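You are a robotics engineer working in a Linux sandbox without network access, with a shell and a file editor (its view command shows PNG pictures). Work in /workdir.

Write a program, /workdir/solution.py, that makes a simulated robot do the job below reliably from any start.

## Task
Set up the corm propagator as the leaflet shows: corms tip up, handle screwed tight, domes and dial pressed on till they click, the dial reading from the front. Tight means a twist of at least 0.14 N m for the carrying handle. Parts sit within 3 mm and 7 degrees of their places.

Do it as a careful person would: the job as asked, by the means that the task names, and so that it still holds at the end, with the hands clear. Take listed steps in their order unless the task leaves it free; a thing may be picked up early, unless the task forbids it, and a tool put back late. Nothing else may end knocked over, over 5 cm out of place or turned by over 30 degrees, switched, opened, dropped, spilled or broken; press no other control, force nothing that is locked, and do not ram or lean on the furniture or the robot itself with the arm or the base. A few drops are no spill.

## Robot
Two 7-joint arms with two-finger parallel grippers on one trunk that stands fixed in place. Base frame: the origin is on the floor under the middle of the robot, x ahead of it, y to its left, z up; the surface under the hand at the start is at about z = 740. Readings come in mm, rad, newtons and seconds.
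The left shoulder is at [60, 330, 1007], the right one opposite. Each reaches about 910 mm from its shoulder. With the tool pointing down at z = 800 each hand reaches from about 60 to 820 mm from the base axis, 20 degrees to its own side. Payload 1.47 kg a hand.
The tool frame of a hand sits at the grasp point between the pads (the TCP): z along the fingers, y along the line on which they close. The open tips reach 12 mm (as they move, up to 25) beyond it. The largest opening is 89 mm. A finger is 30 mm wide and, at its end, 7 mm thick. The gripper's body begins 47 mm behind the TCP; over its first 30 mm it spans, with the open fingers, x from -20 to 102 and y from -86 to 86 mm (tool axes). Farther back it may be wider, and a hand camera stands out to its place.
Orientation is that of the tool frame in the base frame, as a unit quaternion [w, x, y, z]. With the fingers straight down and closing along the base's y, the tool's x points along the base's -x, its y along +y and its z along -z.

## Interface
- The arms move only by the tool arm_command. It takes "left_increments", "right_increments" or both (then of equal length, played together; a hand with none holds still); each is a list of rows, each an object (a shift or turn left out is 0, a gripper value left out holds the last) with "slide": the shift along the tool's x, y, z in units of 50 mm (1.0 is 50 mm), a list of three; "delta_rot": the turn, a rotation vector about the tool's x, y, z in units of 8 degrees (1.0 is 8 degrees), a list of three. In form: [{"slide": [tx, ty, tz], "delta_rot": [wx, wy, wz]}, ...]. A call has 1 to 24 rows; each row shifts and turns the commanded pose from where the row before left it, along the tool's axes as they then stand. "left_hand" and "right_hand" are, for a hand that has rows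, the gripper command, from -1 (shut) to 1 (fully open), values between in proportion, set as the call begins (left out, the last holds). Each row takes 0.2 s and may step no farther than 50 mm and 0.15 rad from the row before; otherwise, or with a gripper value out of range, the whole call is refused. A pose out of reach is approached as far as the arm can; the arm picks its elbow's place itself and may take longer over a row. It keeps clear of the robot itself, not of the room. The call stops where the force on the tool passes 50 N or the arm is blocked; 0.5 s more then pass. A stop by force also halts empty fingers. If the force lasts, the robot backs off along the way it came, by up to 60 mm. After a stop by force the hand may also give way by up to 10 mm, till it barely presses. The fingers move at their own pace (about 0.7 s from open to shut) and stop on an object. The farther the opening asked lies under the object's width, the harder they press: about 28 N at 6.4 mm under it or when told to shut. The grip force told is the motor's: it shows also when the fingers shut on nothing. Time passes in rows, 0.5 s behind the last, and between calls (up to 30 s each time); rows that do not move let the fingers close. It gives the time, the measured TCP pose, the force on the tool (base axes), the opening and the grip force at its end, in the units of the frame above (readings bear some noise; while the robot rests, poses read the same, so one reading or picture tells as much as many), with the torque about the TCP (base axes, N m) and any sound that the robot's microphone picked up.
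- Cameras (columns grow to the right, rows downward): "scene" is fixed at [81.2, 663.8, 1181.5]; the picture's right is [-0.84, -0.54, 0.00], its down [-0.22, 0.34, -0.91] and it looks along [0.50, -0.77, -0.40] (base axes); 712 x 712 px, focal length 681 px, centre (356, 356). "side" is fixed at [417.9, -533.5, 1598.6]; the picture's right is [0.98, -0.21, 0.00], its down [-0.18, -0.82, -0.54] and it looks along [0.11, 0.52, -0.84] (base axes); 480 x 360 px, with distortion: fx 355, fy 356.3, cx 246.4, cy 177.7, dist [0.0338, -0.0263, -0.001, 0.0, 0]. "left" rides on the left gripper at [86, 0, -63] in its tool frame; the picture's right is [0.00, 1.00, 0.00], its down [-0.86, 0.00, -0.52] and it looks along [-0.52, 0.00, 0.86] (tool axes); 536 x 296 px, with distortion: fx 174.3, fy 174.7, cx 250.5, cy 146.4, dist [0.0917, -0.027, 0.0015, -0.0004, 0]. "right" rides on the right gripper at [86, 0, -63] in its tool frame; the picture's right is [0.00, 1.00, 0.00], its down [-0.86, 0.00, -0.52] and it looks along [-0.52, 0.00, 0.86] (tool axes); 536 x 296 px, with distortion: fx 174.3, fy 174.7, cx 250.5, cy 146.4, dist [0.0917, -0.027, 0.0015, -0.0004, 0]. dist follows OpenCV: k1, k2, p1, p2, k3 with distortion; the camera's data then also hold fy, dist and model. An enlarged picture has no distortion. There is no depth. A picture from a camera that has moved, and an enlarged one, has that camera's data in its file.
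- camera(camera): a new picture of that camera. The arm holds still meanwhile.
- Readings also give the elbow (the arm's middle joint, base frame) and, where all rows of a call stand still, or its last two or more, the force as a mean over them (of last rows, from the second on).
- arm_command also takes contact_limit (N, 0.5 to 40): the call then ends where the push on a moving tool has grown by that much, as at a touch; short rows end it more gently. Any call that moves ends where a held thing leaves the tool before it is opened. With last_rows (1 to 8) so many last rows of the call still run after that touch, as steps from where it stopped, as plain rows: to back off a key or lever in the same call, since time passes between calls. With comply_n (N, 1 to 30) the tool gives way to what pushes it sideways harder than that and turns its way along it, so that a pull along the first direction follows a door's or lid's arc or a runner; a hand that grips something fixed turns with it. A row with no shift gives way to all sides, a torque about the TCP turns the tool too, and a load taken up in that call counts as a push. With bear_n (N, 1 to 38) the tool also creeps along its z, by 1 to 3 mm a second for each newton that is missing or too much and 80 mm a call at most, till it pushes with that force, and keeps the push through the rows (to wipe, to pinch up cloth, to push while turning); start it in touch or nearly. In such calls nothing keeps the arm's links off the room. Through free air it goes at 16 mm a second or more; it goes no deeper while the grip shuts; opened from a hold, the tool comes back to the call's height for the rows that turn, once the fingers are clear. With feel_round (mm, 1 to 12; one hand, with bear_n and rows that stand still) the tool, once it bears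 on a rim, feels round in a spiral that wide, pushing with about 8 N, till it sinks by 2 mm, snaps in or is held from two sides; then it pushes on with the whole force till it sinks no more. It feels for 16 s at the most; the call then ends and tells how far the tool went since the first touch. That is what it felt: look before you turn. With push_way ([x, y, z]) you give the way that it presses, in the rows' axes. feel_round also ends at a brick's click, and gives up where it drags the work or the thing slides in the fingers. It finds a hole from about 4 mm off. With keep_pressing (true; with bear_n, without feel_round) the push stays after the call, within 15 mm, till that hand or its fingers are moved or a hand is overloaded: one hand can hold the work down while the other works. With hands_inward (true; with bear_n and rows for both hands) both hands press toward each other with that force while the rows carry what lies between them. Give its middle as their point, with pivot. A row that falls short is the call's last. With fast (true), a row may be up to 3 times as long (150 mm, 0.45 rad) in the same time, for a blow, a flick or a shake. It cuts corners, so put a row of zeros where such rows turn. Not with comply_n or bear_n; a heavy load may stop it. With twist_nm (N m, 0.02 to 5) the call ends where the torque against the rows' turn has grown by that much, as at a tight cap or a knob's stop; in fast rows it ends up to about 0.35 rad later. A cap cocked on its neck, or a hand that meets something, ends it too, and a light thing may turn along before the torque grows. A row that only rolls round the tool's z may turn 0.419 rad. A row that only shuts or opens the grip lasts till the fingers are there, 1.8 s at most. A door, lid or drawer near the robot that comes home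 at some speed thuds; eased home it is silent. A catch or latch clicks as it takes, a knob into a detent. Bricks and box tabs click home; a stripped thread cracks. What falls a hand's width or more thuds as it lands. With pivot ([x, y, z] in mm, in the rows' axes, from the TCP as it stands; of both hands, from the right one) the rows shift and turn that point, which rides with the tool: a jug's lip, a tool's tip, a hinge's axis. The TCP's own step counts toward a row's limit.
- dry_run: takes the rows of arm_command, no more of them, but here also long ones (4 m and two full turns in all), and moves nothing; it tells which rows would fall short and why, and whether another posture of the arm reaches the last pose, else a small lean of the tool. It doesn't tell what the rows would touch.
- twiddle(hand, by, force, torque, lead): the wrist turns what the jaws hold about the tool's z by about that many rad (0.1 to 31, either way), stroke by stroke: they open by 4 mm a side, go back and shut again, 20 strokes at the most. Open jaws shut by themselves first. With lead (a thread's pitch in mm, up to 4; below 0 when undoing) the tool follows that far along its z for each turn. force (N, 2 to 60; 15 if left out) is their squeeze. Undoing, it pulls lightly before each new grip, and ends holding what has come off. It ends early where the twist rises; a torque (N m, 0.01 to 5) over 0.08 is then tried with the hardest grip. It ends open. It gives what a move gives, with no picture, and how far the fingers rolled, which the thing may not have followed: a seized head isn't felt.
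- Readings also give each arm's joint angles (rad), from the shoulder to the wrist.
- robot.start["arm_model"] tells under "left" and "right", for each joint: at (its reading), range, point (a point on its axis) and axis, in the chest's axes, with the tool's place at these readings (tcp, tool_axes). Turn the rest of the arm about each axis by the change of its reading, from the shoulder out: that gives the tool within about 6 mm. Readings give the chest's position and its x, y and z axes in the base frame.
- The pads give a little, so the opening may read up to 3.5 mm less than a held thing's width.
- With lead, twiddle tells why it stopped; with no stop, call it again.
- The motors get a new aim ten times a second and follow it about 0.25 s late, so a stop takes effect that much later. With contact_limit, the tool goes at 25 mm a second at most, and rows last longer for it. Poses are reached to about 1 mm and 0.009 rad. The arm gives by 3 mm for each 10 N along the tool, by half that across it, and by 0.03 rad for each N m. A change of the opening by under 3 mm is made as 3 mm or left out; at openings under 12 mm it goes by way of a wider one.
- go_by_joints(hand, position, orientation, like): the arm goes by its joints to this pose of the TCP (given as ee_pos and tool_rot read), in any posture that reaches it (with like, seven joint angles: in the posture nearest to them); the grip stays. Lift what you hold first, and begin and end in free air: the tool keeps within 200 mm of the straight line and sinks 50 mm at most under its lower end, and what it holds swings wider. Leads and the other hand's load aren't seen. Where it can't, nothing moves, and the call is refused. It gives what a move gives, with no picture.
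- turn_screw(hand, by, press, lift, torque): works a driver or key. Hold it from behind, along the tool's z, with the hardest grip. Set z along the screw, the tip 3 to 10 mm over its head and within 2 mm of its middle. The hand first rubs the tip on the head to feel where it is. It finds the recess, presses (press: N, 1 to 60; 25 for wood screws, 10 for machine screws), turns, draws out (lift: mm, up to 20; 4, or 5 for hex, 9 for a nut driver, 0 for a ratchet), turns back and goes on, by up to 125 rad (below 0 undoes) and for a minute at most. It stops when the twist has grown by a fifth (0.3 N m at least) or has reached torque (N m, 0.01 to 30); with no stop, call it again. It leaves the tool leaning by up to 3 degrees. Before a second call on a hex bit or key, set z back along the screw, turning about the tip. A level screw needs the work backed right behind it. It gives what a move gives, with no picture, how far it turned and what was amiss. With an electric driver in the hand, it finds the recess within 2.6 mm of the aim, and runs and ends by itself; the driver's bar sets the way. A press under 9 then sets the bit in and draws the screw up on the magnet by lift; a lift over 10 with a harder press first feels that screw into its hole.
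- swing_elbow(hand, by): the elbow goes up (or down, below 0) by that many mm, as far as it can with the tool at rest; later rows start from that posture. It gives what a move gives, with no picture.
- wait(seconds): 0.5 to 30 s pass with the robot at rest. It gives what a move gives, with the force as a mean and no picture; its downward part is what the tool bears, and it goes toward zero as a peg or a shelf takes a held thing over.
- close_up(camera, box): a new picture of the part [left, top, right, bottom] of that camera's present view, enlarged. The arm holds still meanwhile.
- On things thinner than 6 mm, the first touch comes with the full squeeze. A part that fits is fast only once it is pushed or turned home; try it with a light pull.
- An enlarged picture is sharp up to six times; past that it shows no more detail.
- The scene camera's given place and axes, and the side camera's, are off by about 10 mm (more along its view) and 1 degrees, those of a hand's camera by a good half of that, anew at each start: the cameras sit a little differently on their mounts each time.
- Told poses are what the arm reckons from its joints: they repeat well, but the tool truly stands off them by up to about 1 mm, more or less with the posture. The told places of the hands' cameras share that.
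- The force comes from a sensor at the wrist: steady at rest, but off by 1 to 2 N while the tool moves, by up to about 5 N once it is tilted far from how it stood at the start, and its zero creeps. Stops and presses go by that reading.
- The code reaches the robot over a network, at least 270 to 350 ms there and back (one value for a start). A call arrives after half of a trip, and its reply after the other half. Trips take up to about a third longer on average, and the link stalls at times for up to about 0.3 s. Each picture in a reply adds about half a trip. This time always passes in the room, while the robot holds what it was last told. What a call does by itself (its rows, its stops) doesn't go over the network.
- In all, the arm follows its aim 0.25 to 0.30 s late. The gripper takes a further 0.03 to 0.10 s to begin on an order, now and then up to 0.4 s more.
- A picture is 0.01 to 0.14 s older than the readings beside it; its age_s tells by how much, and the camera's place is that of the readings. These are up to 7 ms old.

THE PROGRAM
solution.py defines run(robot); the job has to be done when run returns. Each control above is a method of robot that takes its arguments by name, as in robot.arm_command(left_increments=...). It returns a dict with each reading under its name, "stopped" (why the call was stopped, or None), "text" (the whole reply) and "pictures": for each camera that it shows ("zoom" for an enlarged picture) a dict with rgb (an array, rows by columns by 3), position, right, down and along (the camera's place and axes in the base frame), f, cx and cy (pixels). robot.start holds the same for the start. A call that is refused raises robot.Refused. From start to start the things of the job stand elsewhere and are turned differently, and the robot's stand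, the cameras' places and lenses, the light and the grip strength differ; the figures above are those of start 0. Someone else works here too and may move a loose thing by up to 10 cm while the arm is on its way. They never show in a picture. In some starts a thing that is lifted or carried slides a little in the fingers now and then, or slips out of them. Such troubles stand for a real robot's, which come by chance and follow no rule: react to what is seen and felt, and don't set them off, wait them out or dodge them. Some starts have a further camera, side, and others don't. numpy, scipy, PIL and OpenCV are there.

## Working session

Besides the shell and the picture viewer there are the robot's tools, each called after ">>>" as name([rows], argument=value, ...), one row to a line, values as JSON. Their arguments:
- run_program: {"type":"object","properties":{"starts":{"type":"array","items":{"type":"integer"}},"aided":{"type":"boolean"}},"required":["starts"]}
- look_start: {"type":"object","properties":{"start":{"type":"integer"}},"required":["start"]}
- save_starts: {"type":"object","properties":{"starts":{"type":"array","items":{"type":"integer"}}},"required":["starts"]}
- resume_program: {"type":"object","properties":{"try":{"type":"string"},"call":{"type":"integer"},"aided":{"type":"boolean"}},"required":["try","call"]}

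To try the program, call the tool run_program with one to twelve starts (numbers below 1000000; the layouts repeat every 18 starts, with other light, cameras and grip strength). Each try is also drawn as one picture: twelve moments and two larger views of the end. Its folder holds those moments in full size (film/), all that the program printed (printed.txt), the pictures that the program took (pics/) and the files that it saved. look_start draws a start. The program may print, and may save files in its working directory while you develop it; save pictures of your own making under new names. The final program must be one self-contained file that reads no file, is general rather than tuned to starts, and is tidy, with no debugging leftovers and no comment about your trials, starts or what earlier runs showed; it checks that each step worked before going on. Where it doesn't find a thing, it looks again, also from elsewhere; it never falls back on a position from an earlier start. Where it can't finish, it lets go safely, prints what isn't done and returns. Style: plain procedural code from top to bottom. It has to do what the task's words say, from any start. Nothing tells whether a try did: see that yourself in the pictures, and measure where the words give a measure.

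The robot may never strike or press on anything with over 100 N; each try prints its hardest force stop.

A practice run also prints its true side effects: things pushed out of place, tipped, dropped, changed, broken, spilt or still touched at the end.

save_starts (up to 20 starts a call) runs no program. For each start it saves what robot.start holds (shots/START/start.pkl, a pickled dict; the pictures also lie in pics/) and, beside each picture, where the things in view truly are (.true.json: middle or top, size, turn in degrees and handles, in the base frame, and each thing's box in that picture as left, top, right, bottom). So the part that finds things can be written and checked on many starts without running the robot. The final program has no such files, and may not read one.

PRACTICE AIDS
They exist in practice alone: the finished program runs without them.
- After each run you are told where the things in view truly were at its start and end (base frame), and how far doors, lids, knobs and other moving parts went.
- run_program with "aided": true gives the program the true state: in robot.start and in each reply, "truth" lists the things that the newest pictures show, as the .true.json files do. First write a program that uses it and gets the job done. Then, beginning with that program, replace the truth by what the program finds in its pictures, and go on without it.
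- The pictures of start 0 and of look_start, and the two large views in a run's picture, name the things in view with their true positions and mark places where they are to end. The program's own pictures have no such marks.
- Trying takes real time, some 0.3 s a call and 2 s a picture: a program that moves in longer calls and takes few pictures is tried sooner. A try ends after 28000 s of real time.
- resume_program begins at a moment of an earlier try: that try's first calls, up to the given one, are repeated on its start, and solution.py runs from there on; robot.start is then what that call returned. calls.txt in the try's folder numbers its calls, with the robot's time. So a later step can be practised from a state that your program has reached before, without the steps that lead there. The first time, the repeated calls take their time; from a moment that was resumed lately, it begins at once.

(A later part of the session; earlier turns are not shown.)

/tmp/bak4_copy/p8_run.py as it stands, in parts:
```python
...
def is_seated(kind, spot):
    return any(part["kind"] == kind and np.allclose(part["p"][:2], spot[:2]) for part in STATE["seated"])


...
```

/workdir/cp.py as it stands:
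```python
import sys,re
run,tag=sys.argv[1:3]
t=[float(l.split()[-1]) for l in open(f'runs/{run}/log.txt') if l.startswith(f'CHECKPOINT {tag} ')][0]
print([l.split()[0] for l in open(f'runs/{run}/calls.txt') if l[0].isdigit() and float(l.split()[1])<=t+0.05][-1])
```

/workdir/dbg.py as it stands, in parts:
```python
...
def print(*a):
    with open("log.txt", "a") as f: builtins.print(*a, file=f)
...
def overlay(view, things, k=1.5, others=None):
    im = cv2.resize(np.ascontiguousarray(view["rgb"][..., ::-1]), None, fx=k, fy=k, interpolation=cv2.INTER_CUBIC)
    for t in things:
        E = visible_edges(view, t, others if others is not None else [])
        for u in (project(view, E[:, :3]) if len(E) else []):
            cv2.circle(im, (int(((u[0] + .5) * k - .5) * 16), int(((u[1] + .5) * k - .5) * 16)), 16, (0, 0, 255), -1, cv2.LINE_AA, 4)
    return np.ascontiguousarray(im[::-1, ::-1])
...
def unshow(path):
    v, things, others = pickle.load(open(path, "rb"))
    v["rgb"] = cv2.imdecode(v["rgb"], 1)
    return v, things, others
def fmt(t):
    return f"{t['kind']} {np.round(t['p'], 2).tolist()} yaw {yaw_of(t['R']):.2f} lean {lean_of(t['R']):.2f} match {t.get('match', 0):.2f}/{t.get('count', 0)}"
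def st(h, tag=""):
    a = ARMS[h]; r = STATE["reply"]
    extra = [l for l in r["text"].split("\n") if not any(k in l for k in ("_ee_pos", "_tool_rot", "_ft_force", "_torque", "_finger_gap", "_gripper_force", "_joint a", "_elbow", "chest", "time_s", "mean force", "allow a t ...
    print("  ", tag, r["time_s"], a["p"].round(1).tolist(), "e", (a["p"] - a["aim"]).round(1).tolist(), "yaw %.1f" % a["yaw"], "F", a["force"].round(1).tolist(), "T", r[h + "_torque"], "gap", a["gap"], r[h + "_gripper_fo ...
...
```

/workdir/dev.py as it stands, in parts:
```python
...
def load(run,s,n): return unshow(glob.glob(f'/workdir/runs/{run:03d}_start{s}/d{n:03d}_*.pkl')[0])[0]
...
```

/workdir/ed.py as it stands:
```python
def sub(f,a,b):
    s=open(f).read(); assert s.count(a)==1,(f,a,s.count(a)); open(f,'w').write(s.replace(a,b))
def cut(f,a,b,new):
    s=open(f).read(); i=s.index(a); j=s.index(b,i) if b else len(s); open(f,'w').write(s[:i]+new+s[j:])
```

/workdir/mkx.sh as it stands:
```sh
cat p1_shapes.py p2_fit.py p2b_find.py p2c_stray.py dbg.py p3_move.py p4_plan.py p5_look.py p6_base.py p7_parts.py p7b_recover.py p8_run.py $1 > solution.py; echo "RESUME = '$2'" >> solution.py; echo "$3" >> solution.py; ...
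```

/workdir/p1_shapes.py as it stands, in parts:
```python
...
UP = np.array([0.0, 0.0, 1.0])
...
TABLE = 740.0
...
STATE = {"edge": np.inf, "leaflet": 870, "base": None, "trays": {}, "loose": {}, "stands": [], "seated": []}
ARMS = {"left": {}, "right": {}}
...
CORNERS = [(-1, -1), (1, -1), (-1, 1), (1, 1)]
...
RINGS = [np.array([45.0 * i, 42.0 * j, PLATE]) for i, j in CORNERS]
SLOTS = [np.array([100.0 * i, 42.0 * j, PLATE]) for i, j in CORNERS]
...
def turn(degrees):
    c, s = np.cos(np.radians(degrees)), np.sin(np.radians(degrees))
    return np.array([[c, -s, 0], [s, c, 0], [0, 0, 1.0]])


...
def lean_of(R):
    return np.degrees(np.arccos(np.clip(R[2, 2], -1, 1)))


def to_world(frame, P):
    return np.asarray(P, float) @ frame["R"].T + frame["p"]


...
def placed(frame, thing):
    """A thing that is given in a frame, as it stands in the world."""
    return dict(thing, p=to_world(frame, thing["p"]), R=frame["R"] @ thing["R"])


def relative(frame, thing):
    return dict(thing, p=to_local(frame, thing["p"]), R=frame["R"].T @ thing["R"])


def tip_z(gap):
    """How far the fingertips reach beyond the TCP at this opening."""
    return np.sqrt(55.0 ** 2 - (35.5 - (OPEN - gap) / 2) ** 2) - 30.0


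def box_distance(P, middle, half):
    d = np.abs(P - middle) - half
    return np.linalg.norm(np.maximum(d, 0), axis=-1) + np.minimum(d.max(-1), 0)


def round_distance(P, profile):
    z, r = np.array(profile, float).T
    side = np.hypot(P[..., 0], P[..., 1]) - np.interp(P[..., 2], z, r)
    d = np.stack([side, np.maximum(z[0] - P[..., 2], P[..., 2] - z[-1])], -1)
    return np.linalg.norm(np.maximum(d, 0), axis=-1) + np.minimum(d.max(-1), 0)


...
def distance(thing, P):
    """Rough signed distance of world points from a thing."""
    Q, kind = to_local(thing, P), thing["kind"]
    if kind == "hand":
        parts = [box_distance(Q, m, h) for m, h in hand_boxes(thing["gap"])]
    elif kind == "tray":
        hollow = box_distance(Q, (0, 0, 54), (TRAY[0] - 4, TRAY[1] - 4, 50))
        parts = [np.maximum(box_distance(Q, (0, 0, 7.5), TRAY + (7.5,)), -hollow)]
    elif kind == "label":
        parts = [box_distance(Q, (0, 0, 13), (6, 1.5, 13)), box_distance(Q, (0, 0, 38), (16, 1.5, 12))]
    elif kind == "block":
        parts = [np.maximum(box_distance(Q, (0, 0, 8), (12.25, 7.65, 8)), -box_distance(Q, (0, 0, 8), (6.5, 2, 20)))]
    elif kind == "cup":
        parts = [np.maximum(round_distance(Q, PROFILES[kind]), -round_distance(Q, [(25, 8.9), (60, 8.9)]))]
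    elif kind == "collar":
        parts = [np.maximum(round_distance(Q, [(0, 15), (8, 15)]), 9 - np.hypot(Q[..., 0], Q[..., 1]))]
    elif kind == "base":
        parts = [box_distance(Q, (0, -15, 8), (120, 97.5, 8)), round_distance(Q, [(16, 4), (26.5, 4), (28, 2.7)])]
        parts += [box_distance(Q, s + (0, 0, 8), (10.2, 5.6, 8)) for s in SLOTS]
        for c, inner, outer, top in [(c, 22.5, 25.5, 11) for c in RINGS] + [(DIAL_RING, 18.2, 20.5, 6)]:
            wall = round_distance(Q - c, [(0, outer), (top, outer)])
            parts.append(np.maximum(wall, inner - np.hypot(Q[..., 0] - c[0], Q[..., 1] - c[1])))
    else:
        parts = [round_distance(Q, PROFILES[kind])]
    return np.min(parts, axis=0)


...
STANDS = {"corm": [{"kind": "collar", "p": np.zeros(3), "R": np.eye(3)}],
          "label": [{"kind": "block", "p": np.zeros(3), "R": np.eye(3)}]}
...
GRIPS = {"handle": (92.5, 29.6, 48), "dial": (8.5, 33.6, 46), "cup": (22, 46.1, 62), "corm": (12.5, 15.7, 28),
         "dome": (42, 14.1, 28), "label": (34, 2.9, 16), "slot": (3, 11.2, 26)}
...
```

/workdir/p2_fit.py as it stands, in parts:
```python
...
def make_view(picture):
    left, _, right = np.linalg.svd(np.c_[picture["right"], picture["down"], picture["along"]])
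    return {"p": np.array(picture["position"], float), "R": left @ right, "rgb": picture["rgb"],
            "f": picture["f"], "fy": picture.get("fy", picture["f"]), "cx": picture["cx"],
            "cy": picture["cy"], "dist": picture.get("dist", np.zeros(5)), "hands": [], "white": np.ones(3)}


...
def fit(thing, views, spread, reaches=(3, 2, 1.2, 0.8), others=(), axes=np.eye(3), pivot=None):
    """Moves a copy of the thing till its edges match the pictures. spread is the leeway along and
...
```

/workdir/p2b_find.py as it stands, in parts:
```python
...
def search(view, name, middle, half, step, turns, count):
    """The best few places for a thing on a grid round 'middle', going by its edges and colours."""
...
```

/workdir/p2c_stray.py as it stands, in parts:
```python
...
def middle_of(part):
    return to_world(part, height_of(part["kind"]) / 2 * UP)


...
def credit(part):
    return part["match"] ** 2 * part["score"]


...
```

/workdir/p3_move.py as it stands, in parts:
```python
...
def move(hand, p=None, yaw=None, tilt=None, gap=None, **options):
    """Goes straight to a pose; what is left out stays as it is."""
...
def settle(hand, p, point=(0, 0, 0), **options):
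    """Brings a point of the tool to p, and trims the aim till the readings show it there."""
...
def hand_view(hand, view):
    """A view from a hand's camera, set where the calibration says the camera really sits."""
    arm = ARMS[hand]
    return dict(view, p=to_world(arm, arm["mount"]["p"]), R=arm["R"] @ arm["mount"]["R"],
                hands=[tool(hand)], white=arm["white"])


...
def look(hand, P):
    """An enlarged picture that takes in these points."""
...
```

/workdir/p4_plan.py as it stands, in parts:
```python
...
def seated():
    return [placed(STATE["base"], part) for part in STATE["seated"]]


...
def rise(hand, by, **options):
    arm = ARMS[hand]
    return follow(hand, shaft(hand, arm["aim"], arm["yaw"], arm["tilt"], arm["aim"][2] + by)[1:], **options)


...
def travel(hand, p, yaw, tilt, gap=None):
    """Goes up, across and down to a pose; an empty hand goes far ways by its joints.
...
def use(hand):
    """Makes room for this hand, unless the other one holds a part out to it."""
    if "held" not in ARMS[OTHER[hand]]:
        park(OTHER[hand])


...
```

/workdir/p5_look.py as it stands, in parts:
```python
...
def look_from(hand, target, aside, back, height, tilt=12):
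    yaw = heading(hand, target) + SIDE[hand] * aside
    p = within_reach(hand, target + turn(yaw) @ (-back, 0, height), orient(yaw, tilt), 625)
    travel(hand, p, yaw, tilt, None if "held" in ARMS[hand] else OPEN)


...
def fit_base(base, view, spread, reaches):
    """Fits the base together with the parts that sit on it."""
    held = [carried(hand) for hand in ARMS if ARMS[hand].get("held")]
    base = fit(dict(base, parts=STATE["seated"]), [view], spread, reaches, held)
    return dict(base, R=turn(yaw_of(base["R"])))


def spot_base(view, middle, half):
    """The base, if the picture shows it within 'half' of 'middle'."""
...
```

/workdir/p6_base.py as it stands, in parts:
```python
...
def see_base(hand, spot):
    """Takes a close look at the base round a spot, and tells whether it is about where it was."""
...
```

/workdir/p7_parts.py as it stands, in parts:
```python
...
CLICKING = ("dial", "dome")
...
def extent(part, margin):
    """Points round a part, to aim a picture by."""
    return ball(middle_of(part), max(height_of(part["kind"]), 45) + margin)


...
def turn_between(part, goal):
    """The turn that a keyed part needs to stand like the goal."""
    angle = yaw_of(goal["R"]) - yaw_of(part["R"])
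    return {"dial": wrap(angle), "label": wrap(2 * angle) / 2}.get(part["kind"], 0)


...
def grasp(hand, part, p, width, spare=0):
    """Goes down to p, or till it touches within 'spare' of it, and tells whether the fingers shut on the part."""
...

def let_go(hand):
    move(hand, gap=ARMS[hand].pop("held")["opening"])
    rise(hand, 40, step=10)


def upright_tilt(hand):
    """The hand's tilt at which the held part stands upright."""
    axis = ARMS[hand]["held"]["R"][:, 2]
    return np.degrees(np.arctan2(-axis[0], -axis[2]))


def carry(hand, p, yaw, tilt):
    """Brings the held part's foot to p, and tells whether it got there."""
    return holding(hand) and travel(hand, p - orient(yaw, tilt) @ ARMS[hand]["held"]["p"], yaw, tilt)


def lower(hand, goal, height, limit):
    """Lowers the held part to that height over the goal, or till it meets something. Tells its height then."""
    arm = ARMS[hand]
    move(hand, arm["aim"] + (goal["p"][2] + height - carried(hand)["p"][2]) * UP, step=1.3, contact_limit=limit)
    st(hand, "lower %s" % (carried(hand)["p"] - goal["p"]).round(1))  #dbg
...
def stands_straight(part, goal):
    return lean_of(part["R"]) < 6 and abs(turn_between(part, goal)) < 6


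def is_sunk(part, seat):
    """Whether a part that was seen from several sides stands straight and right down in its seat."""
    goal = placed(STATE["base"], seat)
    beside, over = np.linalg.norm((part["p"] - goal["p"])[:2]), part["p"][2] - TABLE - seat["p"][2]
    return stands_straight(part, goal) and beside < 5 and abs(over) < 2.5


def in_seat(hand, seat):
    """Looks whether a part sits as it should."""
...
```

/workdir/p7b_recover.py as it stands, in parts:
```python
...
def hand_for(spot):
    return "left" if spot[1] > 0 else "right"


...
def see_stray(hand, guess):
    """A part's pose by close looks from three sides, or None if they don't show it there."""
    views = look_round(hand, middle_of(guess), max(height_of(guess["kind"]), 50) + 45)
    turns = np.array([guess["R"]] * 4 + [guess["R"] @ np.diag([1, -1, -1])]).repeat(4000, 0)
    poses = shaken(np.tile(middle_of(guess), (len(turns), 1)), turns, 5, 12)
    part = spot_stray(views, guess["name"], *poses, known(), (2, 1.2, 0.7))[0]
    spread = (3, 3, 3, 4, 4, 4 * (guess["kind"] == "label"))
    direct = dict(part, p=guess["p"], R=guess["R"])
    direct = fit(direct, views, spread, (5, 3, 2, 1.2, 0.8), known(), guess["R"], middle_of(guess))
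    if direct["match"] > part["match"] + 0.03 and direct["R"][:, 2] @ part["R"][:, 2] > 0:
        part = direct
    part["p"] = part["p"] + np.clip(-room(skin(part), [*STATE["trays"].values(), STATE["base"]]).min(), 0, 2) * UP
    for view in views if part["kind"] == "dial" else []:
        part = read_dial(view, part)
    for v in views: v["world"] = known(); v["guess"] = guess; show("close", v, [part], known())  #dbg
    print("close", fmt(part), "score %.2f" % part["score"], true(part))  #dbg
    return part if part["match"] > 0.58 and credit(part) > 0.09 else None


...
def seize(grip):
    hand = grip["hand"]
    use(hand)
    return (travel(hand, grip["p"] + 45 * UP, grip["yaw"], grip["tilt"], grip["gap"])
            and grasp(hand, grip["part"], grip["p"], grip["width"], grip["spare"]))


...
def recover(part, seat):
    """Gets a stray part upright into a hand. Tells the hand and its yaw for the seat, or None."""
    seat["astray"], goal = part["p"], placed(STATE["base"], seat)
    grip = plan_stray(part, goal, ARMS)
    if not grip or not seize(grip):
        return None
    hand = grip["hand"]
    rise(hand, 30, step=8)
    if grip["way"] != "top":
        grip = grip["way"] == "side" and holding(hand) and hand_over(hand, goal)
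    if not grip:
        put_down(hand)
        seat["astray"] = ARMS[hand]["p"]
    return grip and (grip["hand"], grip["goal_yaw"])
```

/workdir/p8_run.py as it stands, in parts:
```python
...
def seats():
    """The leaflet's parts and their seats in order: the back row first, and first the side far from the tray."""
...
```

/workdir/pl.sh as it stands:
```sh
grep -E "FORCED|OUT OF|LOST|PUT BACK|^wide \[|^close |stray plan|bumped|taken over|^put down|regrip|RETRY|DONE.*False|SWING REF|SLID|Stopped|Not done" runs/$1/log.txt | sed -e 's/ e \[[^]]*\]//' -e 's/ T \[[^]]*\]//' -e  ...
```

```bash
cd /workdir && cat runs/051_start68/pics/578_zoom.json | cut -c1-600; cat > t14.py <<'E'
import sys,json,glob,pickle,builtins
src=''.join(open(f).read() for f in 'p1_shapes.py p2_fit.py p2b_find.py p2c_stray.py dbg.py p3_move.py p4_plan.py p5_look.py p6_base.py p7_parts.py p7b_recover.py p8_run.py'.split())
exec(src); print=builtins.print
def show(*a,**k): pass
arms,state,_=pickle.load(open('runs/052_start68/cp_15.pkl','rb'))
for h in ARMS: ARMS[h].update(arms[h])
STATE.update(state)
def pic(run,n):
    d=json.load(open(f'runs/{run}/pics/{n:03d}_zoom.json')); d["rgb"]=cv2.imread(f'runs/{run}/pics/{n:03d}_zoom.png')[...,::-1].copy(); return make_view(d)
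v0=unshow('runs/052_start68/d095_hover.pkl')[0]; nom=relative(v0["hands"][0],pic('052_start68',557))
def view(n,gap=88.7):
    v=pic('051_start68',n); R=v["R"]@nom["R"].T
    ARMS["right"].update(R=R,p=v["p"]-R@nom["p"],gap=gap); return hand_view("right",v)
if __name__=="__main__":
    b=fit_base(STATE["base"],view(583),(10,10,.5,0,0,5),(7,4,2.5,1.5)); print(fmt(b)); 
    b=spot_base(view(583),STATE["base"]["p"],60); print(fmt(b)); STATE["base"]=b
    b=fit_base(STATE["base"],view(568,2.7),(4,4,.7,0,0,1.5),(5,3,2,1.2,.8)); print(fmt(b)); STATE["base"]=b
    seat=seats()[15]; goal=placed(b,seat)
    ims=[]
    for n,gap in ((578,16),(599,88.7),(602,88.7),(607,88.7)):
        v=view(n,gap); others=seated()+[b]
        part=fit(goal,[v],(2,2,1,2,2,2),(3,2,1.2,0.8),others); print(n,fmt(part),(middle_of(part)-middle_of(goal)).round(1),turn_between(part,goal))
        ims.append(overlay(v,[part],others=others))
    vs=[view(n) for n in (599,602,607)]
    look_round=lambda *a:vs
    print(see_stray("right",goal) is not None)
    cv2.imwrite('v/s.png',np.vstack([np.hstack(ims[:2]),np.hstack(ims[2:])]))
E
rm -f log.txt; python3 t14.py
```

```text
{"position": [595.6, -20.3, 918.0], "right": [0.9999, -0.014, 0.0023], "down": [-0.0133, -0.86, 0.5102], "along": [-0.0051, -0.5102, -0.86], "f": 635.9, "cx": 260.7, "cy": 120.9, "age_s": 0.033}
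base [553.64, -3.35, 739.61] yaw -90.43 lean 0.00 match 0.71/1385
spot [(0.44, 0.45), (0.33, 0.43), (0.33, 0.42)] base [554.85, 5.68, 741.67] yaw -90.07 lean 0.00 match 0.45/1385Traceback (most recent call last):
  File "/workdir/t14.py", line 16, in <module>
    b=spot_base(view(583),STATE["base"]["p"],60); print(fmt(b)); STATE["base"]=b
                                                        ~~~^^^
  File "<string>", line 681, in fmt
TypeError: 'NoneType' object is not subscriptable
```

```bash
cd /workdir && python3 - <<'E'
from ed import *
sub('t14.py','''    b=spot_base(view(583),STATE["base"]["p"],60); print(fmt(b)); STATE["base"]=b
''','''    STATE["base"]=b
''')
E
python3 t14.py
```

```text
base [553.64, -3.35, 739.61] yaw -90.43 lean 0.00 match 0.71/1385
base [553.28, -6.03, 739.11] yaw -90.66 lean 0.00 match 0.83/409
578 label [594.7, -107.06, 755.14] yaw -89.64 lean 0.82 match 0.55/83 [ 0.3 -0.7  0. ] -1.0129598404033828
599 label [594.68, -107.51, 755.04] yaw -90.84 lean 1.47 match 0.68/93 [ 0.1 -0.5 -0.1] 0.17974832173550226
602 label [592.91, -106.78, 754.94] yaw -90.48 lean 1.17 match 0.58/98 [-0.7 -0.3 -0.2] -0.17452341881308087
607 label [592.29, -106.69, 755.02] yaw -91.71 lean 3.69 match 0.66/66 [-0.4 -0.8 -0.1] 1.0491425044951512
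close label [595.13, -107.32, 756.0] yaw -91.10 lean 3.62 match 0.82/256 score 0.13 
False
```

View /workdir/v/s.png

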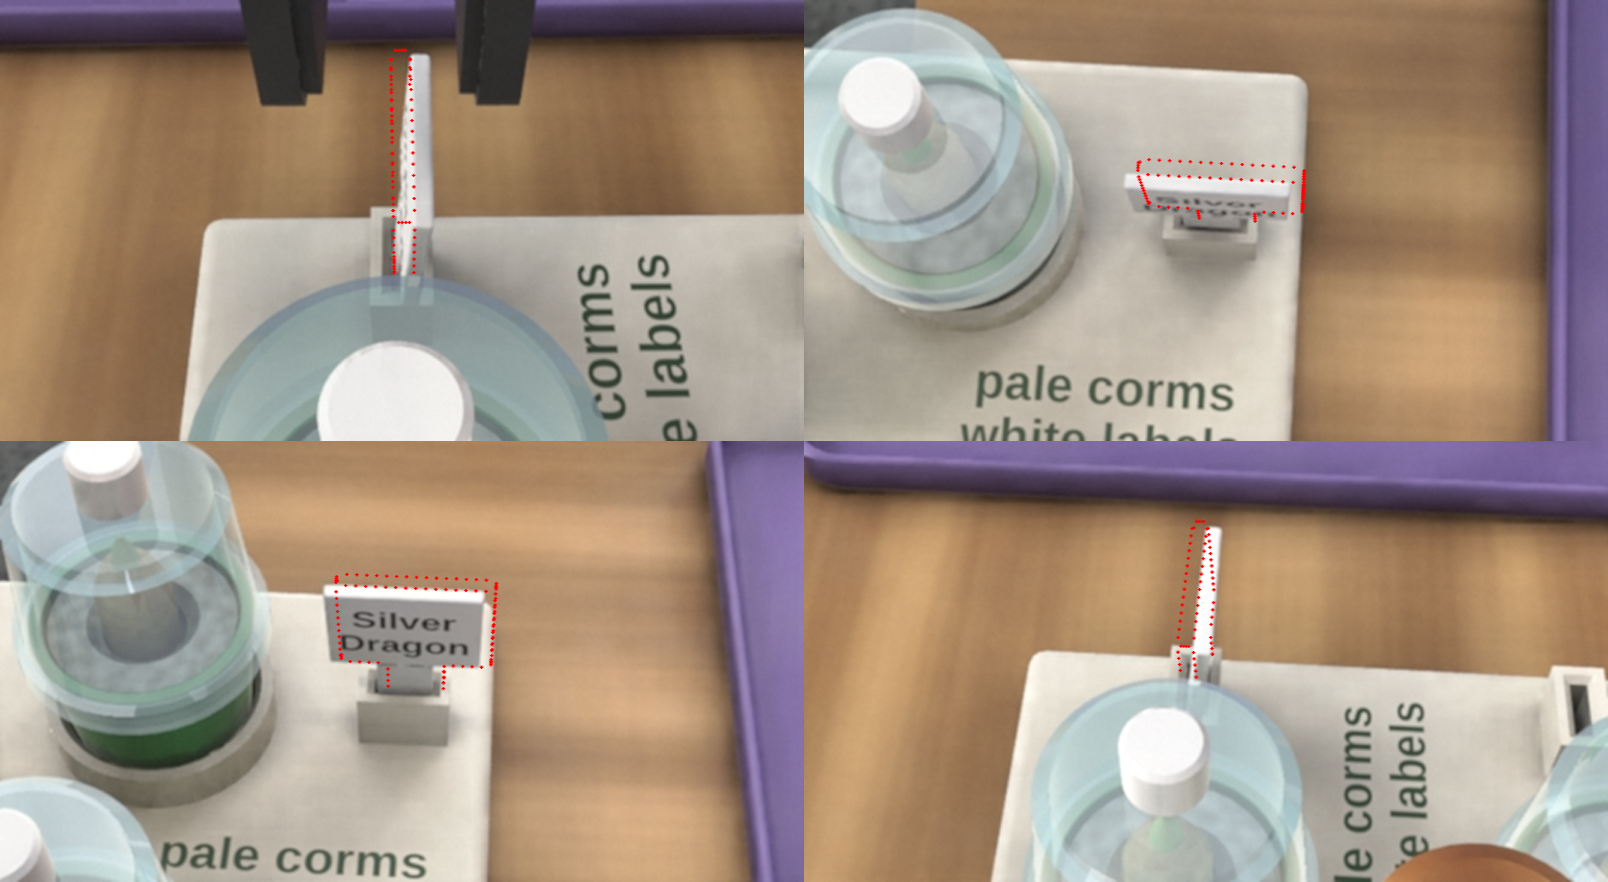

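```bash
cd /workdir && grep -h "^close" runs/0[2-5]*/log.txt | awk '{print $2, $(NF>0?0:0)}' | sed -E 's/^([a-z]+) .*match ([0-9.]+)\/[0-9]+ score ([0-9.]+).*/\1 \2 \3/' | awk '$2*$2*$3<=0.09' | sort -k2 -r | head -14 | tr '\n' ';'; echo; sed -n 28,85p p7_parts.py | cut -c1-150; sed -n 270,285p p7_parts.py | cut -c1-150; sed -n 36,88p p8_run.py
```

```text
dial 0.89 0.11;corm 0.84 0.08;corm 0.79 0.08;label 0.61 0.12;label 0.61 0.07;label 0.60 0.08;label 0.59 0.10;label 0.56 0.10;dome 0.55 0.28;label 0.55 0.16;dome 0.54 0.27;dome 0.54 0.10;label 0.54 0.08;label 0.53 0.13;
def see_part(hand, part, others):
    """A loose part as a close look shows it, or None if it isn't there."""
    view, flat = look(hand, extent(part, 35)), part["kind"] == "label"
    guesses = [dict(part, p=part["p"] + shift, R=part["R"] @ turn(angle))
               for shift in np.r_[disc(0, 4, 4), [(0, 0, 0)]] for angle in ((0, -18, 18) if flat else (0,))]
    for stand in (STANDS.get(part["kind"], []), []):
        fits = [fit(dict(guess, parts=stand), [view], (3, 3, 0.1, 0, 0, 8 * flat), (4, 2.5, 1.5, 0.8), others)
                for guess in guesses]
        seen = dict(max(fits, key=lambda one: one["match"]), parts=[])
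        score = search(view, part["name"], seen["p"], (0, 0), 2, [seen["R"]], 1)[0]["score"]
        show("hover", view, [dict(seen, parts=stand)], others); print("hover", part["name"], "%.2f" % score, fmt(seen), "moved", (seen["p"] - part["p"
        if seen["match"] > 0.62 + 0.13 * flat and score > 0.6 * LEAST_SCORE[part["kind"]]:
            return read_dial(view, seen) if part["kind"] == "dial" else seen
    return None


def grasp(hand, part, p, width, spare=0):
    """Goes down to p, or till it touches within 'spare' of it, and tells whether the fingers shut on the part."""
    arm, opening = ARMS[hand], ARMS[hand]["gap"]
    settle(hand, p + 32 * UP)
    if move(hand, p, step=3 if spare else 4, contact_limit=4)["stopped"]:
        st(hand, "bumped %.1f" % (arm["p"][2] - p[2]))  #dbg
        if arm["p"][2] - p[2] > 1.4 * spare:
            rise(hand, 40)
            return False
        move(hand, arm["p"] + 0.4 * UP)
    move(hand, gap=0)
    st(hand, "shut")  #dbg
    if abs(arm["gap"] - width) > min(max(2.5, width / 10), width / 2):
        move(hand, gap=opening)
        rise(hand, 40, step=10)
        return False
    arm["held"] = dict(relative(arm, part), opening=opening)
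    arm["held"]["p"][1] *= abs(arm["held"]["p"][1]) > 3
    return True


def pick(hand, part, yaw, tilt):
    """Takes up a loose part, if a close look finds it where it was seen."""
    arm, kind = ARMS[hand], part["kind"]
    others = [other for other in loose() + seated() if other is not part]
    use(hand)
    if not travel(hand, grip_point(part, yaw, tilt) + 40 * UP, yaw, tilt, GRIPS[kind][2]):
        return False
    seen = see_part(hand, part, others)
    if not seen:
        return False
    yaw = arm["yaw"] + turn_between(part, seen)
    p = grip_point(seen, yaw, tilt)
    move(hand, p + 32 * UP, yaw)
    if not grasp(hand, seen, p, GRIPS[kind][1]):
        return False
    if kind == "label":
        arm["held"]["R"] = arm["R"].T @ turn(np.degrees(np.arctan2(-arm["R"][0, 1], arm["R"][1, 1])))
    STATE["loose"] = {tray: [other for other in parts if other is not part] for tray, parts in STATE["loose"].items()}
    STATE["stands"] += [placed(seen, stand) for stand in STANDS.get(kind, [])]
    rise(hand, 30, step=8)
    return True
    return stands_straight(part, goal) and beside < 5 and abs(over) < 2.5


def in_seat(hand, seat):
    """Looks whether a part sits as it should."""
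    goal = placed(STATE["base"], seat)
    view = look(hand, extent(goal, 25))
    others = [placed(STATE["base"], other) for other in STATE["seated"] if other is not seat] + [STATE["base"]]
    part = fit(goal, [view], (2, 2, 1, 2, 2, 2 * (seat["kind"] == "label")), (3, 2, 1.2, 0.8), others)
    part = read_dial(view, part) if seat["kind"] == "dial" else part
    show("done", view, [part], others); print("DONE", seat["name"], fmt(part), "off", (part["p"] - goal["p"]).round(1), "twist %.1f" % turn_between(pa
    return part["match"] > 0.5 and stands_straight(part, goal) and np.linalg.norm(middle_of(part) - middle_of(goal)) < 2.8
    STATE["loose"][tray] = [part for part in STATE["loose"][tray] if part["name"] != name]
    return None


def check_corms():
    """Looks at the corms that stand open in their cups, and takes the first one that has been knocked off the list."""
    for seat in [seat for seat in STATE["seated"] if seat["kind"] == "corm" and not is_seated("dome", seat["p"])]:
        goal = placed(STATE["base"], seat)
        hand = hand_for(goal["p"])
        use(hand)
        look_from(hand, goal["p"], 20, 0, 130, 0)
        if not (see_base(hand, goal["p"]) and in_seat(hand, seat)):
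            STATE["seated"] = [other for other in STATE["seated"] if other is not seat]
            part = see_stray(hand, goal)
            if not part or not is_sunk(part, seat):
                seat["astray"] = goal["p"]
                return
            STATE["seated"].append(seat)


def fit_part(seat):
    """Makes one try at filling a seat, and tells whether it worked. A part that gets away is noted as astray."""
    print("=====", seat["name"], seat["p"], STATE["reply"]["time_s"])  #dbg
    if "astray" in seat:
        part = find_stray(seat["name"], seat["astray"])
        if seat["kind"] in ("cup", "corm", "label") and is_sunk(part, seat):
            return True
        taken = recover(part, seat)
    else:
        taken = fetch(seat)
    if not taken:
        return False
    hand, yaw = taken
    dev_drop(hand, seat, yaw)  #dbg
    if not insert(hand, seat, yaw):
        print("LOST" if lost(hand) else "PUT BACK", seat["name"], carried(hand)["p"].round())  #dbg
        seat["tries"] += 2 * holding(hand)
        put_down(hand)
        seat["astray"] = ARMS[hand]["p"]
        if all_on_tray(seat["name"]):
            del seat["astray"]
        return False
    if seat["kind"] == "handle" and not tighten(hand):
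        raise RuntimeError("the handle isn't tight")
    let_go(hand)
    seat["astray"] = ARMS[hand]["p"]
    if seat["kind"] == "handle" or in_seat(hand, seat):
        return True
    if seat["kind"] in CLICKING:
        print("A %s clicked home, but the picture doesn't show it straight." % seat["name"])
    return seat["kind"] in CLICKING
```

```bash
cd /workdir && python3 - <<'E'
from ed import *
# refit of the best guess
sub('p7_parts.py','''    for stand in (STANDS.get(part["kind"], []), []):
        fits = [fit(dict(guess, parts=stand), [view], (3, 3, 0.1, 0, 0, 8 * flat), (4, 2.5, 1.5, 0.8), others)
                for guess in guesses]
        seen = dict(max(fits, key=lambda one: one["match"]), parts=[])
''','''    spread = (3, 3, 0.1, 0, 0, 8 * flat)
    for stand in (STANDS.get(part["kind"], []), []):
        fits = [fit(dict(guess, parts=stand), [view], spread, (4, 2.5, 1.5, 0.8), others) for guess in guesses]
        seen = dict(fit(max(fits, key=lambda one: one["match"]), [view], spread, (1.5, 0.8, 0.8), others), parts=[])
''')
sub('p7_parts.py','''    settle(hand, p + 32 * UP)
    if move(hand, p, step=3 if''','''    settle(hand, p + 32 * UP)
    unladen = arm["force"][2]
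    if move(hand, p, step=3 if''')
sub('p7_parts.py','dict(relative(arm, part), opening=opening)','dict(relative(arm, part), opening=opening, unladen=unladen)')
sub('p7_parts.py','''def pick(hand, part, yaw, tilt):''','''def let_go(hand):
    move(hand, gap=ARMS[hand].pop("held")["opening"])
    rise(hand, 40, step=10)


def lift(hand):
    """Draws the held part up and tells whether it came free. If the weight of its holder is felt, it is set back."""
    arm, start = ARMS[hand], ARMS[hand]["aim"]
    for by in (8, 22):
        rise(hand, by, step=6)
        st(hand, "lift %s load %.2f" % (arm["held"]["kind"], arm["held"]["unladen"] - arm["force"][2]))  #dbg
        if arm["held"]["unladen"] - arm["force"][2] > (2.0 if arm["held"]["kind"] == "handle" else 1.5):
            move(hand, start, step=2, contact_limit=5)
            st(hand, "STUCK")  #dbg
            let_go(hand)
            return False
    return True


def pick(hand, part, yaw, tilt):''')
sub('p7_parts.py','''    if not grasp(hand, seen, p, GRIPS[kind][1]):
        return False
''','''    if not grasp(hand, seen, p, GRIPS[kind][1]) or not lift(hand):
        return False
''')
sub('p7_parts.py','''    rise(hand, 30, step=8)
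    return True


def let_go(hand):
    move(hand, gap=ARMS[hand].pop("held")["opening"])
    rise(hand, 40, step=10)
''','''    return True
''')
sub('p7b_recover.py','''    if not grip or not seize(grip):
        return None
    hand = grip["hand"]
    rise(hand, 30, step=8)
''','''    if not grip or not seize(grip) or not lift(grip["hand"]):
        return None
    hand = grip["hand"]
''')
# leaning label
sub('p7_parts.py','''    goal = placed(STATE["base"], seat)
    view = look(hand, extent(goal, 25))
    others = [placed(STATE["base"], other) for other in STATE["seated"] if other is not seat] + [STATE["base"]]
    part = fit(goal, [view], (2, 2, 1, 2, 2, 2 * (seat["kind"] == "label")), (3, 2, 1.2, 0.8), others)
''','''    goal, flat = placed(STATE["base"], seat), seat["kind"] == "label"
    view = look(hand, extent(goal, 25))
    leans = Rot.from_euler("xy", [(0, 0)] + [(3.5 * i, 3 * j) for i, j in CORNERS] * flat, degrees=True).as_matrix()
    part = max((fit(dict(goal, R=goal["R"] @ lean), [view], (2, 2, 1, 2, 2, 2 * flat), (3, 2, 1.2, 0.8), others)
                for lean in leans), key=lambda one: one["match"])
''')
sub('p7_parts.py','''    view = look(hand, extent(goal, 25))
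    leans''','''    view, others = look(hand, extent(goal, 25)), seated() + [STATE["base"]]
    leans''')
sub('p7_parts.py','''"""Looks whether a part sits as it should."""''','''"""Looks whether a part sits as it should. A label has some play in its slot."""''')
sub('p1_shapes.py','''        parts += [box_distance(Q, s + (0, 0, 8), (10.2, 5.6, 8)) for s in SLOTS]
''','''        parts += [slot_distance(Q - slot, (10.2, 5.6, 8)) for slot in SLOTS]
''')
sub('p1_shapes.py','''        parts = [np.maximum(box_distance(Q, (0, 0, 8), (12.25, 7.65, 8)), -box_distance(Q, (0, 0, 8), (6.5, 2, 20)))]
''','''        parts = [slot_distance(Q, (12.25, 7.65, 8))]
''')
sub('p1_shapes.py','''def round_distance(''','''def slot_distance(P, half):
    return np.maximum(box_distance(P, (0, 0, 8), half), -box_distance(P, (0, 0, 8), (6.5, 2, 20)))


def round_distance(''')
sub('p7b_recover.py','''    return part if part["match"] > 0.58 and credit(part) > 0.09 else None
''','''    least = 0.05 if part["kind"] == "label" and part["match"] > 0.72 else 0.09
    return part if part["match"] > 0.58 and credit(part) > least else None
''')
cut('p8_run.py','def check_corms','def fit_part','''def sits_well(hand, seat):
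    """Whether a close look, or else looks from three sides, show the part right in its seat."""
    if in_seat(hand, seat):
        return True
    part = see_stray(hand, placed(STATE["base"], seat))
    return bool(part) and is_sunk(part, seat)


def check_corms():
    """Looks at the corms that stand open in their cups, and takes the first one that has been knocked off the list."""
    for seat in [seat for seat in STATE["seated"] if seat["kind"] == "corm" and not is_seated("dome", seat["p"])]:
        spot = to_world(STATE["base"], seat["p"])
        hand = hand_for(spot)
        use(hand)
        look_from(hand, spot, 20, 0, 130, 0)
        see_base(hand, spot)
        STATE["seated"] = [other for other in STATE["seated"] if other is not seat]
        if not sits_well(hand, seat):
            seat["astray"] = spot
            return
        STATE["seated"].append(seat)


''')
sub('p8_run.py','''or in_seat(hand, seat):
        return True
    if seat["kind"] in CLICKING:''','''or sits_well(hand, seat):
        return True
    if seat["kind"] in CLICKING:''')
sub('t14.py','''        part=fit(goal,[v],(2,2,1,2,2,2),(3,2,1.2,0.8),others); print''','''        look=lambda *a:v; print(in_seat("right",seat)); continue
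        part=fit(goal,[v],(2,2,1,2,2,2),(3,2,1.2,0.8),others); print''')
sub('t14.py','''    print(see_stray("right",goal) is not None)
    cv2.imwrite('v/s.png',np.vstack([np.hstack(ims[:2]),np.hstack(ims[2:])]))''','''    p=see_stray("right",goal); print(p is not None, is_sunk(p,seat))
    print("empty slot:"); seat=seats()[17]; 
    for n in (583,589,594): v=view(n); print(in_seat("right",seat))
    print("spot"); v=view(583)
    found = search(v, "base", np.r_[b["p"][:2], TABLE], (130, 130), 6, [turn(a) for a in range(0, 360, 5)], 3)
    for f in found:
        a=fit_base(f, v, (10, 10, 3, 0, 0, 5), (7, 4, 2.5, 1.5)); print(fmt(f),f["score"],fmt(a),'|',fmt(fit_base(a, v, (10, 10, 3, 0, 0, 5), (7, 4, 2.5, 1.5))))''')
E
python3 t14.py
```

```text
base [553.64, -3.35, 739.61] yaw -90.43 lean 0.00 match 0.71/1385
base [553.28, -6.03, 739.11] yaw -90.66 lean 0.00 match 0.83/409
DONE white label label [595.04, -105.74, 755.14] yaw -89.96 lean 4.41 match 0.97/75 off [0.9 0.8 0. ] twist -0.7 True 
True
DONE white label label [595.23, -104.2, 754.89] yaw -90.84 lean 4.83 match 1.00/92 off [ 1.1  2.3 -0.2] twist 0.2 True 
True
DONE white label label [595.51, -104.63, 754.82] yaw -90.83 lean 4.86 match 1.00/97 off [ 1.4  1.9 -0.3] twist 0.2 True 
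True
DONE white label label [596.01, -106.86, 755.11] yaw -91.03 lean 4.38 match 1.00/70 off [ 1.9 -0.4  0. ] twist 0.4 True 
True
close label [595.97, -104.15, 755.83] yaw -89.54 lean 4.76 match 0.94/243 score 0.11 
True True
empty slot:
DONE white label label [511.65, -106.08, 755.3] yaw -91.78 lean 4.45 match 0.70/92 off [ 1.5 -0.5  0.2] twist 1.1 True 
True
DONE white label label [510.02, -104.71, 755.33] yaw -90.05 lean 4.18 match 0.64/86 off [-0.1  0.8  0.2] twist -0.6 True 
True
DONE white label label [510.96, -106.18, 755.32] yaw -92.38 lean 2.40 match 0.73/71 off [ 0.8 -0.6  0.2] twist 1.7 True 
True
spot
base [549.28, -4.03, 740.0] yaw -90.00 lean 0.00 match 0.00/0 0.45884407 base [552.97, -3.94, 740.15] yaw -90.39 lean 0.00 match 0.70/1380 | base [553.42, -3.98, 740.13] yaw -90.64 lean 0.00 match 0.71/1382
base [561.28, 13.97, 740.0] yaw -85.00 lean 0.00 match 0.00/0 0.36285117 base [561.42, 14.61, 739.29] yaw -85.70 lean 0.00 match 0.40/1391 | base [561.43, 14.62, 739.07] yaw -86.27 lean 0.00 match 0.42/1390
base [519.28, 25.97, 740.0] yaw 170.00 lean 0.00 match 0.00/0 0.33669782 base [520.35, 25.07, 742.18] yaw 169.95 lean 0.00 match 0.43/1271 | base [521.1, 24.59, 743.2] yaw 169.70 lean 0.00 match 0.45/1272
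```

```bash
cd /workdir && cat > t15.py <<'E'
from dev import *
leans = Rot.from_euler("xy", [(0, 0)] + [(3.5 * i, 3 * j) for i, j in CORNERS], degrees=True).as_matrix()
def best(goal,v,others): return max((fit(dict(goal,R=goal["R"]@l),[v],(2,2,1,2,2,2),(3,2,1.2,.8),others) for l in leans),key=lambda o:o["match"])
pos=[];neg=[]
for d in sorted(glob.glob('runs/04[67]*')+glob.glob('runs/050*')):
    last=None
    for f in sorted(glob.glob(d+'/d*_seat.pkl')+glob.glob(d+'/d*_done.pkl')):
        v,things,others=unshow(f)
        if things[0]["kind"]!="label": continue
        if 'seat' in f: last=(v,things); continue
        base=others[-1]; goal=min((placed(base,{"kind":"label","p":s,"R":np.eye(3)}) for s in SLOTS),key=lambda g:np.linalg.norm(g["p"]-things[0]["p"]))
        p=best(goal,v,others); pos.append((round(p["match"],2),round(lean_of(p["R"]),1),round(np.linalg.norm(middle_of(p)-middle_of(goal)),1),f[5:]))
        n=best(goal,last[0],others+[last[1][0]]); neg.append((round(n["match"],2),n["count"]))
print(len(pos),sorted(pos)[:8]); print(sorted(pos,key=lambda x:-x[1])[:5]); print(sorted(pos,key=lambda x:-x[2])[:5]); print(sorted(neg)[::-1][:20])
E
python3 t15.py | sed 's/np.float64//g'
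```

```text
80 [(0.86, (3.6), (1.9), '046_start51/d100_done.pkl'), (0.87, (3.8), (1.3), '047_start58/d098_done.pkl'), (0.87, (4.1), (1.5), '050_start62/d093_done.pkl'), (0.87, (5.1), (2.3), '046_start50/d101_done.pkl'), (0.88, (4.1), (1.0), '050_start64/d108_done.pkl'), (0.89, (0.3), (0.9), '047_start56/d110_done.pkl'), (0.89, (4.4), (2.1), '047_start52/d098_done.pkl'), (0.9, (2.5), (1.9), '046_start49/d106_done.pkl')]
[(0.87, (5.1), (2.3), '046_start50/d101_done.pkl'), (0.91, (5.0), (1.4), '046_start49/d113_done.pkl'), (0.99, (4.8), (1.2), '050_start62/d098_done.pkl'), (0.99, (4.7), (1.1), '050_start61/d108_done.pkl'), (0.92, (4.6), (1.8), '050_start63/d108_done.pkl')]
[(0.87, (5.1), (2.3), '046_start50/d101_done.pkl'), (0.89, (4.4), (2.1), '047_start52/d098_done.pkl'), (0.95, (3.2), (2.0), '047_start56/d095_done.pkl'), (0.94, (2.6), (2.0), '050_start64/d093_done.pkl'), (0.98, (3.6), (2.0), '050_start65/d117_done.pkl')]
[(1.0, 38), (1.0, 26), (1.0, 22), (1.0, 21), (1.0, 18), (1.0, 18), (1.0, 16), (1.0, 15), (1.0, 12), (0.99, 28), (0.98, 47), (0.98, 22), (0.97, 40), (0.97, 32), (0.97, 14), (0.96, 46), (0.96, 44), (0.96, 16), (0.95, 47), (0.95, 46)]
```

```bash
cd /workdir && python3 - <<'E'
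from ed import *
sub('p7_parts.py','''    return part["match"] > 0.5 and stands_straight(part, goal) and np.linalg.norm(middle_of(part) - middle_of(goal)) < 2.8''',
'''    off = np.linalg.norm(middle_of(part) - middle_of(goal))
    return part["match"] > (0.78 if flat else 0.5) and stands_straight(part, goal) and off < 2.8''')
E
cat > x40.py <<'E'
_see_part = see_part
ERR = [2.3, 4, 0, 3.5, 0, 5]
def see_part(hand, part, others):
    s = _see_part(hand, part, others)
    if s and ERR: s = dict(s, R=s["R"] @ turn(ERR.pop(0)))
    return s
E
python3 cp.py 052_start68 15; sh mkx.sh x40.py 052_start68/cp_15.pkl ""
```

```text
496
```

>>> resume_program(try="052_start68", call=496)

```text
start 68: the program ran to its end; ended at 1486 s after 169 calls; force stops 0; side effects: none; picture: runs/053_start68/film.png
truly, at the start (base frame, mm): propagator base middle [619.0, -29.0, 756.0], turned 79.0 degrees; green cup middle [567.0, 319.0, 762.0], turned -86.0 degrees; dark corm middle [473.0, 345.0, 761.0], turned -86.0 degrees; black corm label middle [460.0, -235.0, 769.0], turned -90.0 degrees; green cup middle [565.0, 252.0, 762.0], turned 89.0 degrees; pale corm middle [477.0, 293.0, 761.0], turned -86.0 degrees; white corm label middle [503.0, -235.0, 769.0], turned -90.0 degrees; green cup middle [650.0, 325.0, 762.0], turned -86.0 degrees; dark corm middle [485.0, 189.0, 761.0], turned -86.0 degrees; black corm label middle [460.0, -300.0, 769.0], turned -90.0 degrees; green cup middle [680.0, 187.0, 762.0], turned 28.0 degrees; pale corm middle [481.0, 241.0, 761.0], turned -86.0 degrees; white corm label middle [503.0, -300.0, 769.0], turned -90.0 degrees; clear dome middle [564.0, -275.0, 770.0], turned -123.0 degrees; clear dome middle [577.0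, -355.0, 770.0], turned -90.0 degrees; clear dome middle [660.0, -265.0, 770.0], turned -90.0 degrees
truly, at the end (base frame, mm): propagator base middle [540.0, 1.0, 756.0], turned -90.0 degrees; green cup middle [598.0, 46.0, 774.0], turned 84.0 degrees; dark corm middle [514.0, 47.0, 798.0], turned -55.0 degrees; black corm label middle [514.0, 101.0, 781.0], turned -90.0 degrees; green cup middle [513.0, -43.0, 774.0], turned 119.0 degrees; pale corm middle [597.0, -43.0, 798.0], turned 4.0 degrees; white corm label middle [514.0, -98.0, 781.0], turned -90.0 degrees; green cup middle [598.0, -43.0, 774.0], turned 4.0 degrees; dark corm middle [598.0, 46.0, 798.0], turned 153.0 degrees; black corm label middle [598.0, 102.0, 781.0], turned -90.0 degrees; green cup middle [514.0, 47.0, 774.0], turned -71.0 degrees; pale corm middle [514.0, -43.0, 798.0], turned -86.0 degrees; white corm label middle [596.0, -99.0, 781.0], turned -90.0 degrees; clear dome middle [598.0, -43.0, 812.0], turned -113.0 degrees; clear dome middle [514.0, 47.0, 812.0], turned -69.0 degrees; clear dome middle [598.0, 46.0, 812.0], turned -61.0 degrees
```

```bash
cd /workdir && grep -E "^=====|^hover|lift|STUCK|DONE|RETRY|fitted|Stopped|close" runs/053_start68/log.txt | cut -c1-200
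```

```text
===== white label [100.  42.  16.] 1146.1
hover white label 0.65 label [502.97, -299.28, 744.0] yaw -89.81 lean 0.00 match 0.97/187 moved [ 3.2 -1.6  0. ] 
   lift label load 2.30 1174.1 [503.4, -299.4, 809.2] e [0.4, -0.1, -1.3] yaw -87.5 F [-0.4, 0.0, -2.1] T [0.02, 0.02, -0.06] gap 2.7 24.7 j3,7 -0.049 -1.564  []
   STUCK 1176.3 [503.3, -299.5, 802.4] e [0.3, -0.2, -0.1] yaw -87.5 F [-0.9, 0.0, 1.8] T [0.03, 0.01, -0.05] gap 2.7 24.8 j3,7 -0.049 -1.566  []
hover white label 0.84 label [502.91, -299.55, 743.99] yaw -88.06 lean 0.00 match 1.00/189 moved [ 0.8 -0.7 -0. ] 
   lift label load 2.30 1207.8 [503.6, -299.7, 810.3] e [0.7, -0.2, -0.2] yaw -84.1 F [0.1, 0.0, -2.4] T [0.0, 0.08, -0.09] gap 3.2 25.2 j3,7 -0.021 -1.609  []
   STUCK 1209.9 [503.5, -299.7, 803.7] e [0.6, -0.2, 1.2] yaw -84.1 F [-0.2, -0.1, 0.5] T [0.06, 0.03, -0.02] gap 2.7 24.5 j3,7 -0.019 -1.611  []
hover white label 0.83 label [503.33, -299.47, 744.01] yaw -84.42 lean 0.00 match 1.00/191 moved [ 0.2 -1.7  0. ] 
   lift label load 0.30 1239.0 [503.6, -299.2, 810.8] e [0.3, 0.3, 0.3] yaw -84.4 F [-0.3, -0.1, 0.0] T [0.04, 0.03, -0.03] gap 2.7 24.4 j3,7 -0.009 -1.607  []
   lift label load 0.20 1241.1 [503.0, -299.3, 832.7] e [-0.3, 0.2, 0.2] yaw -84.4 F [0.6, 0.1, 0.1] T [0.02, 0.07, -0.03] gap 2.7 24.9 j3,7 -0.009 -1.606  []
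DONE white label label [597.56, -97.81, 755.79] yaw -89.98 lean 4.33 match 0.95/75 off [ 0.6  0.9 -0. ] twist -0.2 True 
===== black label [-100.  -42.   16.] 1270.1
hover black label 0.82 label [455.48, -237.7, 744.0] yaw -85.62 lean 0.00 match 0.95/195 moved [ 2.3  0.6 -0. ] 
   lift label load 1.80 1304.3 [455.5, -238.4, 810.3] e [0.0, -0.7, -0.2] yaw -82.1 F [0.1, -0.4, -1.9] T [0.03, 0.05, -0.13] gap 3.2 25.0 j3,7 -0.157 -1.491  []
   STUCK 1306.4 [455.9, -238.1, 802.2] e [0.4, -0.4, -0.3] yaw -82.1 F [0.3, 0.2, -0.4] T [0.06, 0.09, -0.12] gap 3.2 25.5 j3,7 -0.154 -1.497  []
hover black label 0.54 label [455.98, -237.72, 744.0] yaw -84.95 lean 0.00 match 1.00/184 moved [3.6 0.2 0. ] 
   lift label load 0.50 1339.7 [455.7, -237.7, 810.5] e [-0.3, 0.0, 0.0] yaw -84.9 F [0.6, -0.1, -0.4] T [0.06, 0.07, -0.03] gap 2.7 24.7 j3,7 -0.14 -1.44  []
   lift label load 0.30 1341.8 [456.3, -237.5, 832.5] e [0.3, 0.2, 0.0] yaw -84.9 F [0.3, 0.0, -0.2] T [0.04, 0.03, -0.03] gap 2.7 24.8 j3,7 -0.14 -1.429  []
DONE black label label [514.28, 101.11, 755.07] yaw -89.53 lean 0.68 match 1.00/97 off [ 0.2 -0.9 -0.4] twist -0.7 True 
===== white label [100. -42.  16.] 1373.6
hover white label 0.83 label [498.73, -234.43, 744.0] yaw -85.27 lean 0.00 match 1.00/188 moved [ 1.1 -0.1  0. ] 
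   lift label load 2.00 1405.7 [499.0, -234.8, 809.5] e [0.3, -0.4, -1.0] yaw -80.3 F [-0.2, -0.4, -2.0] T [0.09, 0.09, -0.18] gap 3.2 25.3 j3,7 -0.014 -1.527  []
   STUCK 1407.8 [499.4, -234.7, 802.8] e [0.7, -0.3, 0.3] yaw -80.3 F [-0.1, -0.1, -0.4] T [0.04, 0.08, -0.16] gap 3.2 24.8 j3,7 -0.012 -1.527  []
hover white label 0.81 label [499.38, -234.47, 744.01] yaw -82.58 lean 0.00 match 0.97/186 moved [ 1.2 -0.1  0. ] 
   lift label load 0.50 1443.7 [499.2, -234.2, 810.1] e [-0.2, 0.3, -0.4] yaw -82.6 F [0.7, 0.2, -0.4] T [0.02, 0.08, -0.03] gap 2.7 24.9 j3,7 -0.019 -1.492  []
   lift label load 0.40 1445.8 [499.3, -234.2, 832.7] e [-0.1, 0.3, 0.2] yaw -82.6 F [0.4, -0.1, -0.3] T [0.05, 0.05, -0.03] gap 2.7 24.4 j3,7 -0.017 -1.491  []
DONE white label label [514.96, -98.81, 755.45] yaw -89.74 lean 0.98 match 1.00/72 off [ 2.4 -0.5 -0.3] twist -0.8 True 
All parts are fitted.
```

```bash
cd /workdir && python3 - <<'E'
from ed import *
sub('p7_parts.py','''    arm, start = ARMS[hand], ARMS[hand]["aim"]
    for by in (8, 22):''','''    arm, start = ARMS[hand], ARMS[hand]["aim"]
    most = {"label": 1.2, "handle": 2.0}.get(arm["held"]["kind"], 1.5)
    for by in (8, 22):''')
sub('p7_parts.py','''> (2.0 if arm["held"]["kind"] == "handle" else 1.5):''','''> most:''')
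E
cat > x41.py <<'E'
def look_things_over():
    spot = to_world(STATE["base"], RINGS[KNOCK[0]] + 25 * UP)
    hand = hand_for(spot); use(hand)
    way = turn(KNOCK[1]) @ (1, 0, 0)
    p = spot - 26 * way + (KNOCK[2] + tip_z(0)) * UP
    travel(hand, p + 60 * UP, KNOCK[1], 0, 0)
    move(hand, p, step=5, contact_limit=5)
    move(hand, p + KNOCK[3] * way, step=3, contact_limit=8); st(hand, "knocked")
    rise(hand, 60)
    check_corms()
_seats = seats
def seats():
    todo = _seats()
    STATE["seated"] = todo[:len(STATE["seated"])]
    return todo
E
python3 cp.py 050_start60 10; python3 cp.py 050_start61 10; sh mkx.sh x41.py 050_start60/cp_10.pkl "KNOCK=(0,20,22,36); STOP=11"
```

```text
349
343
```

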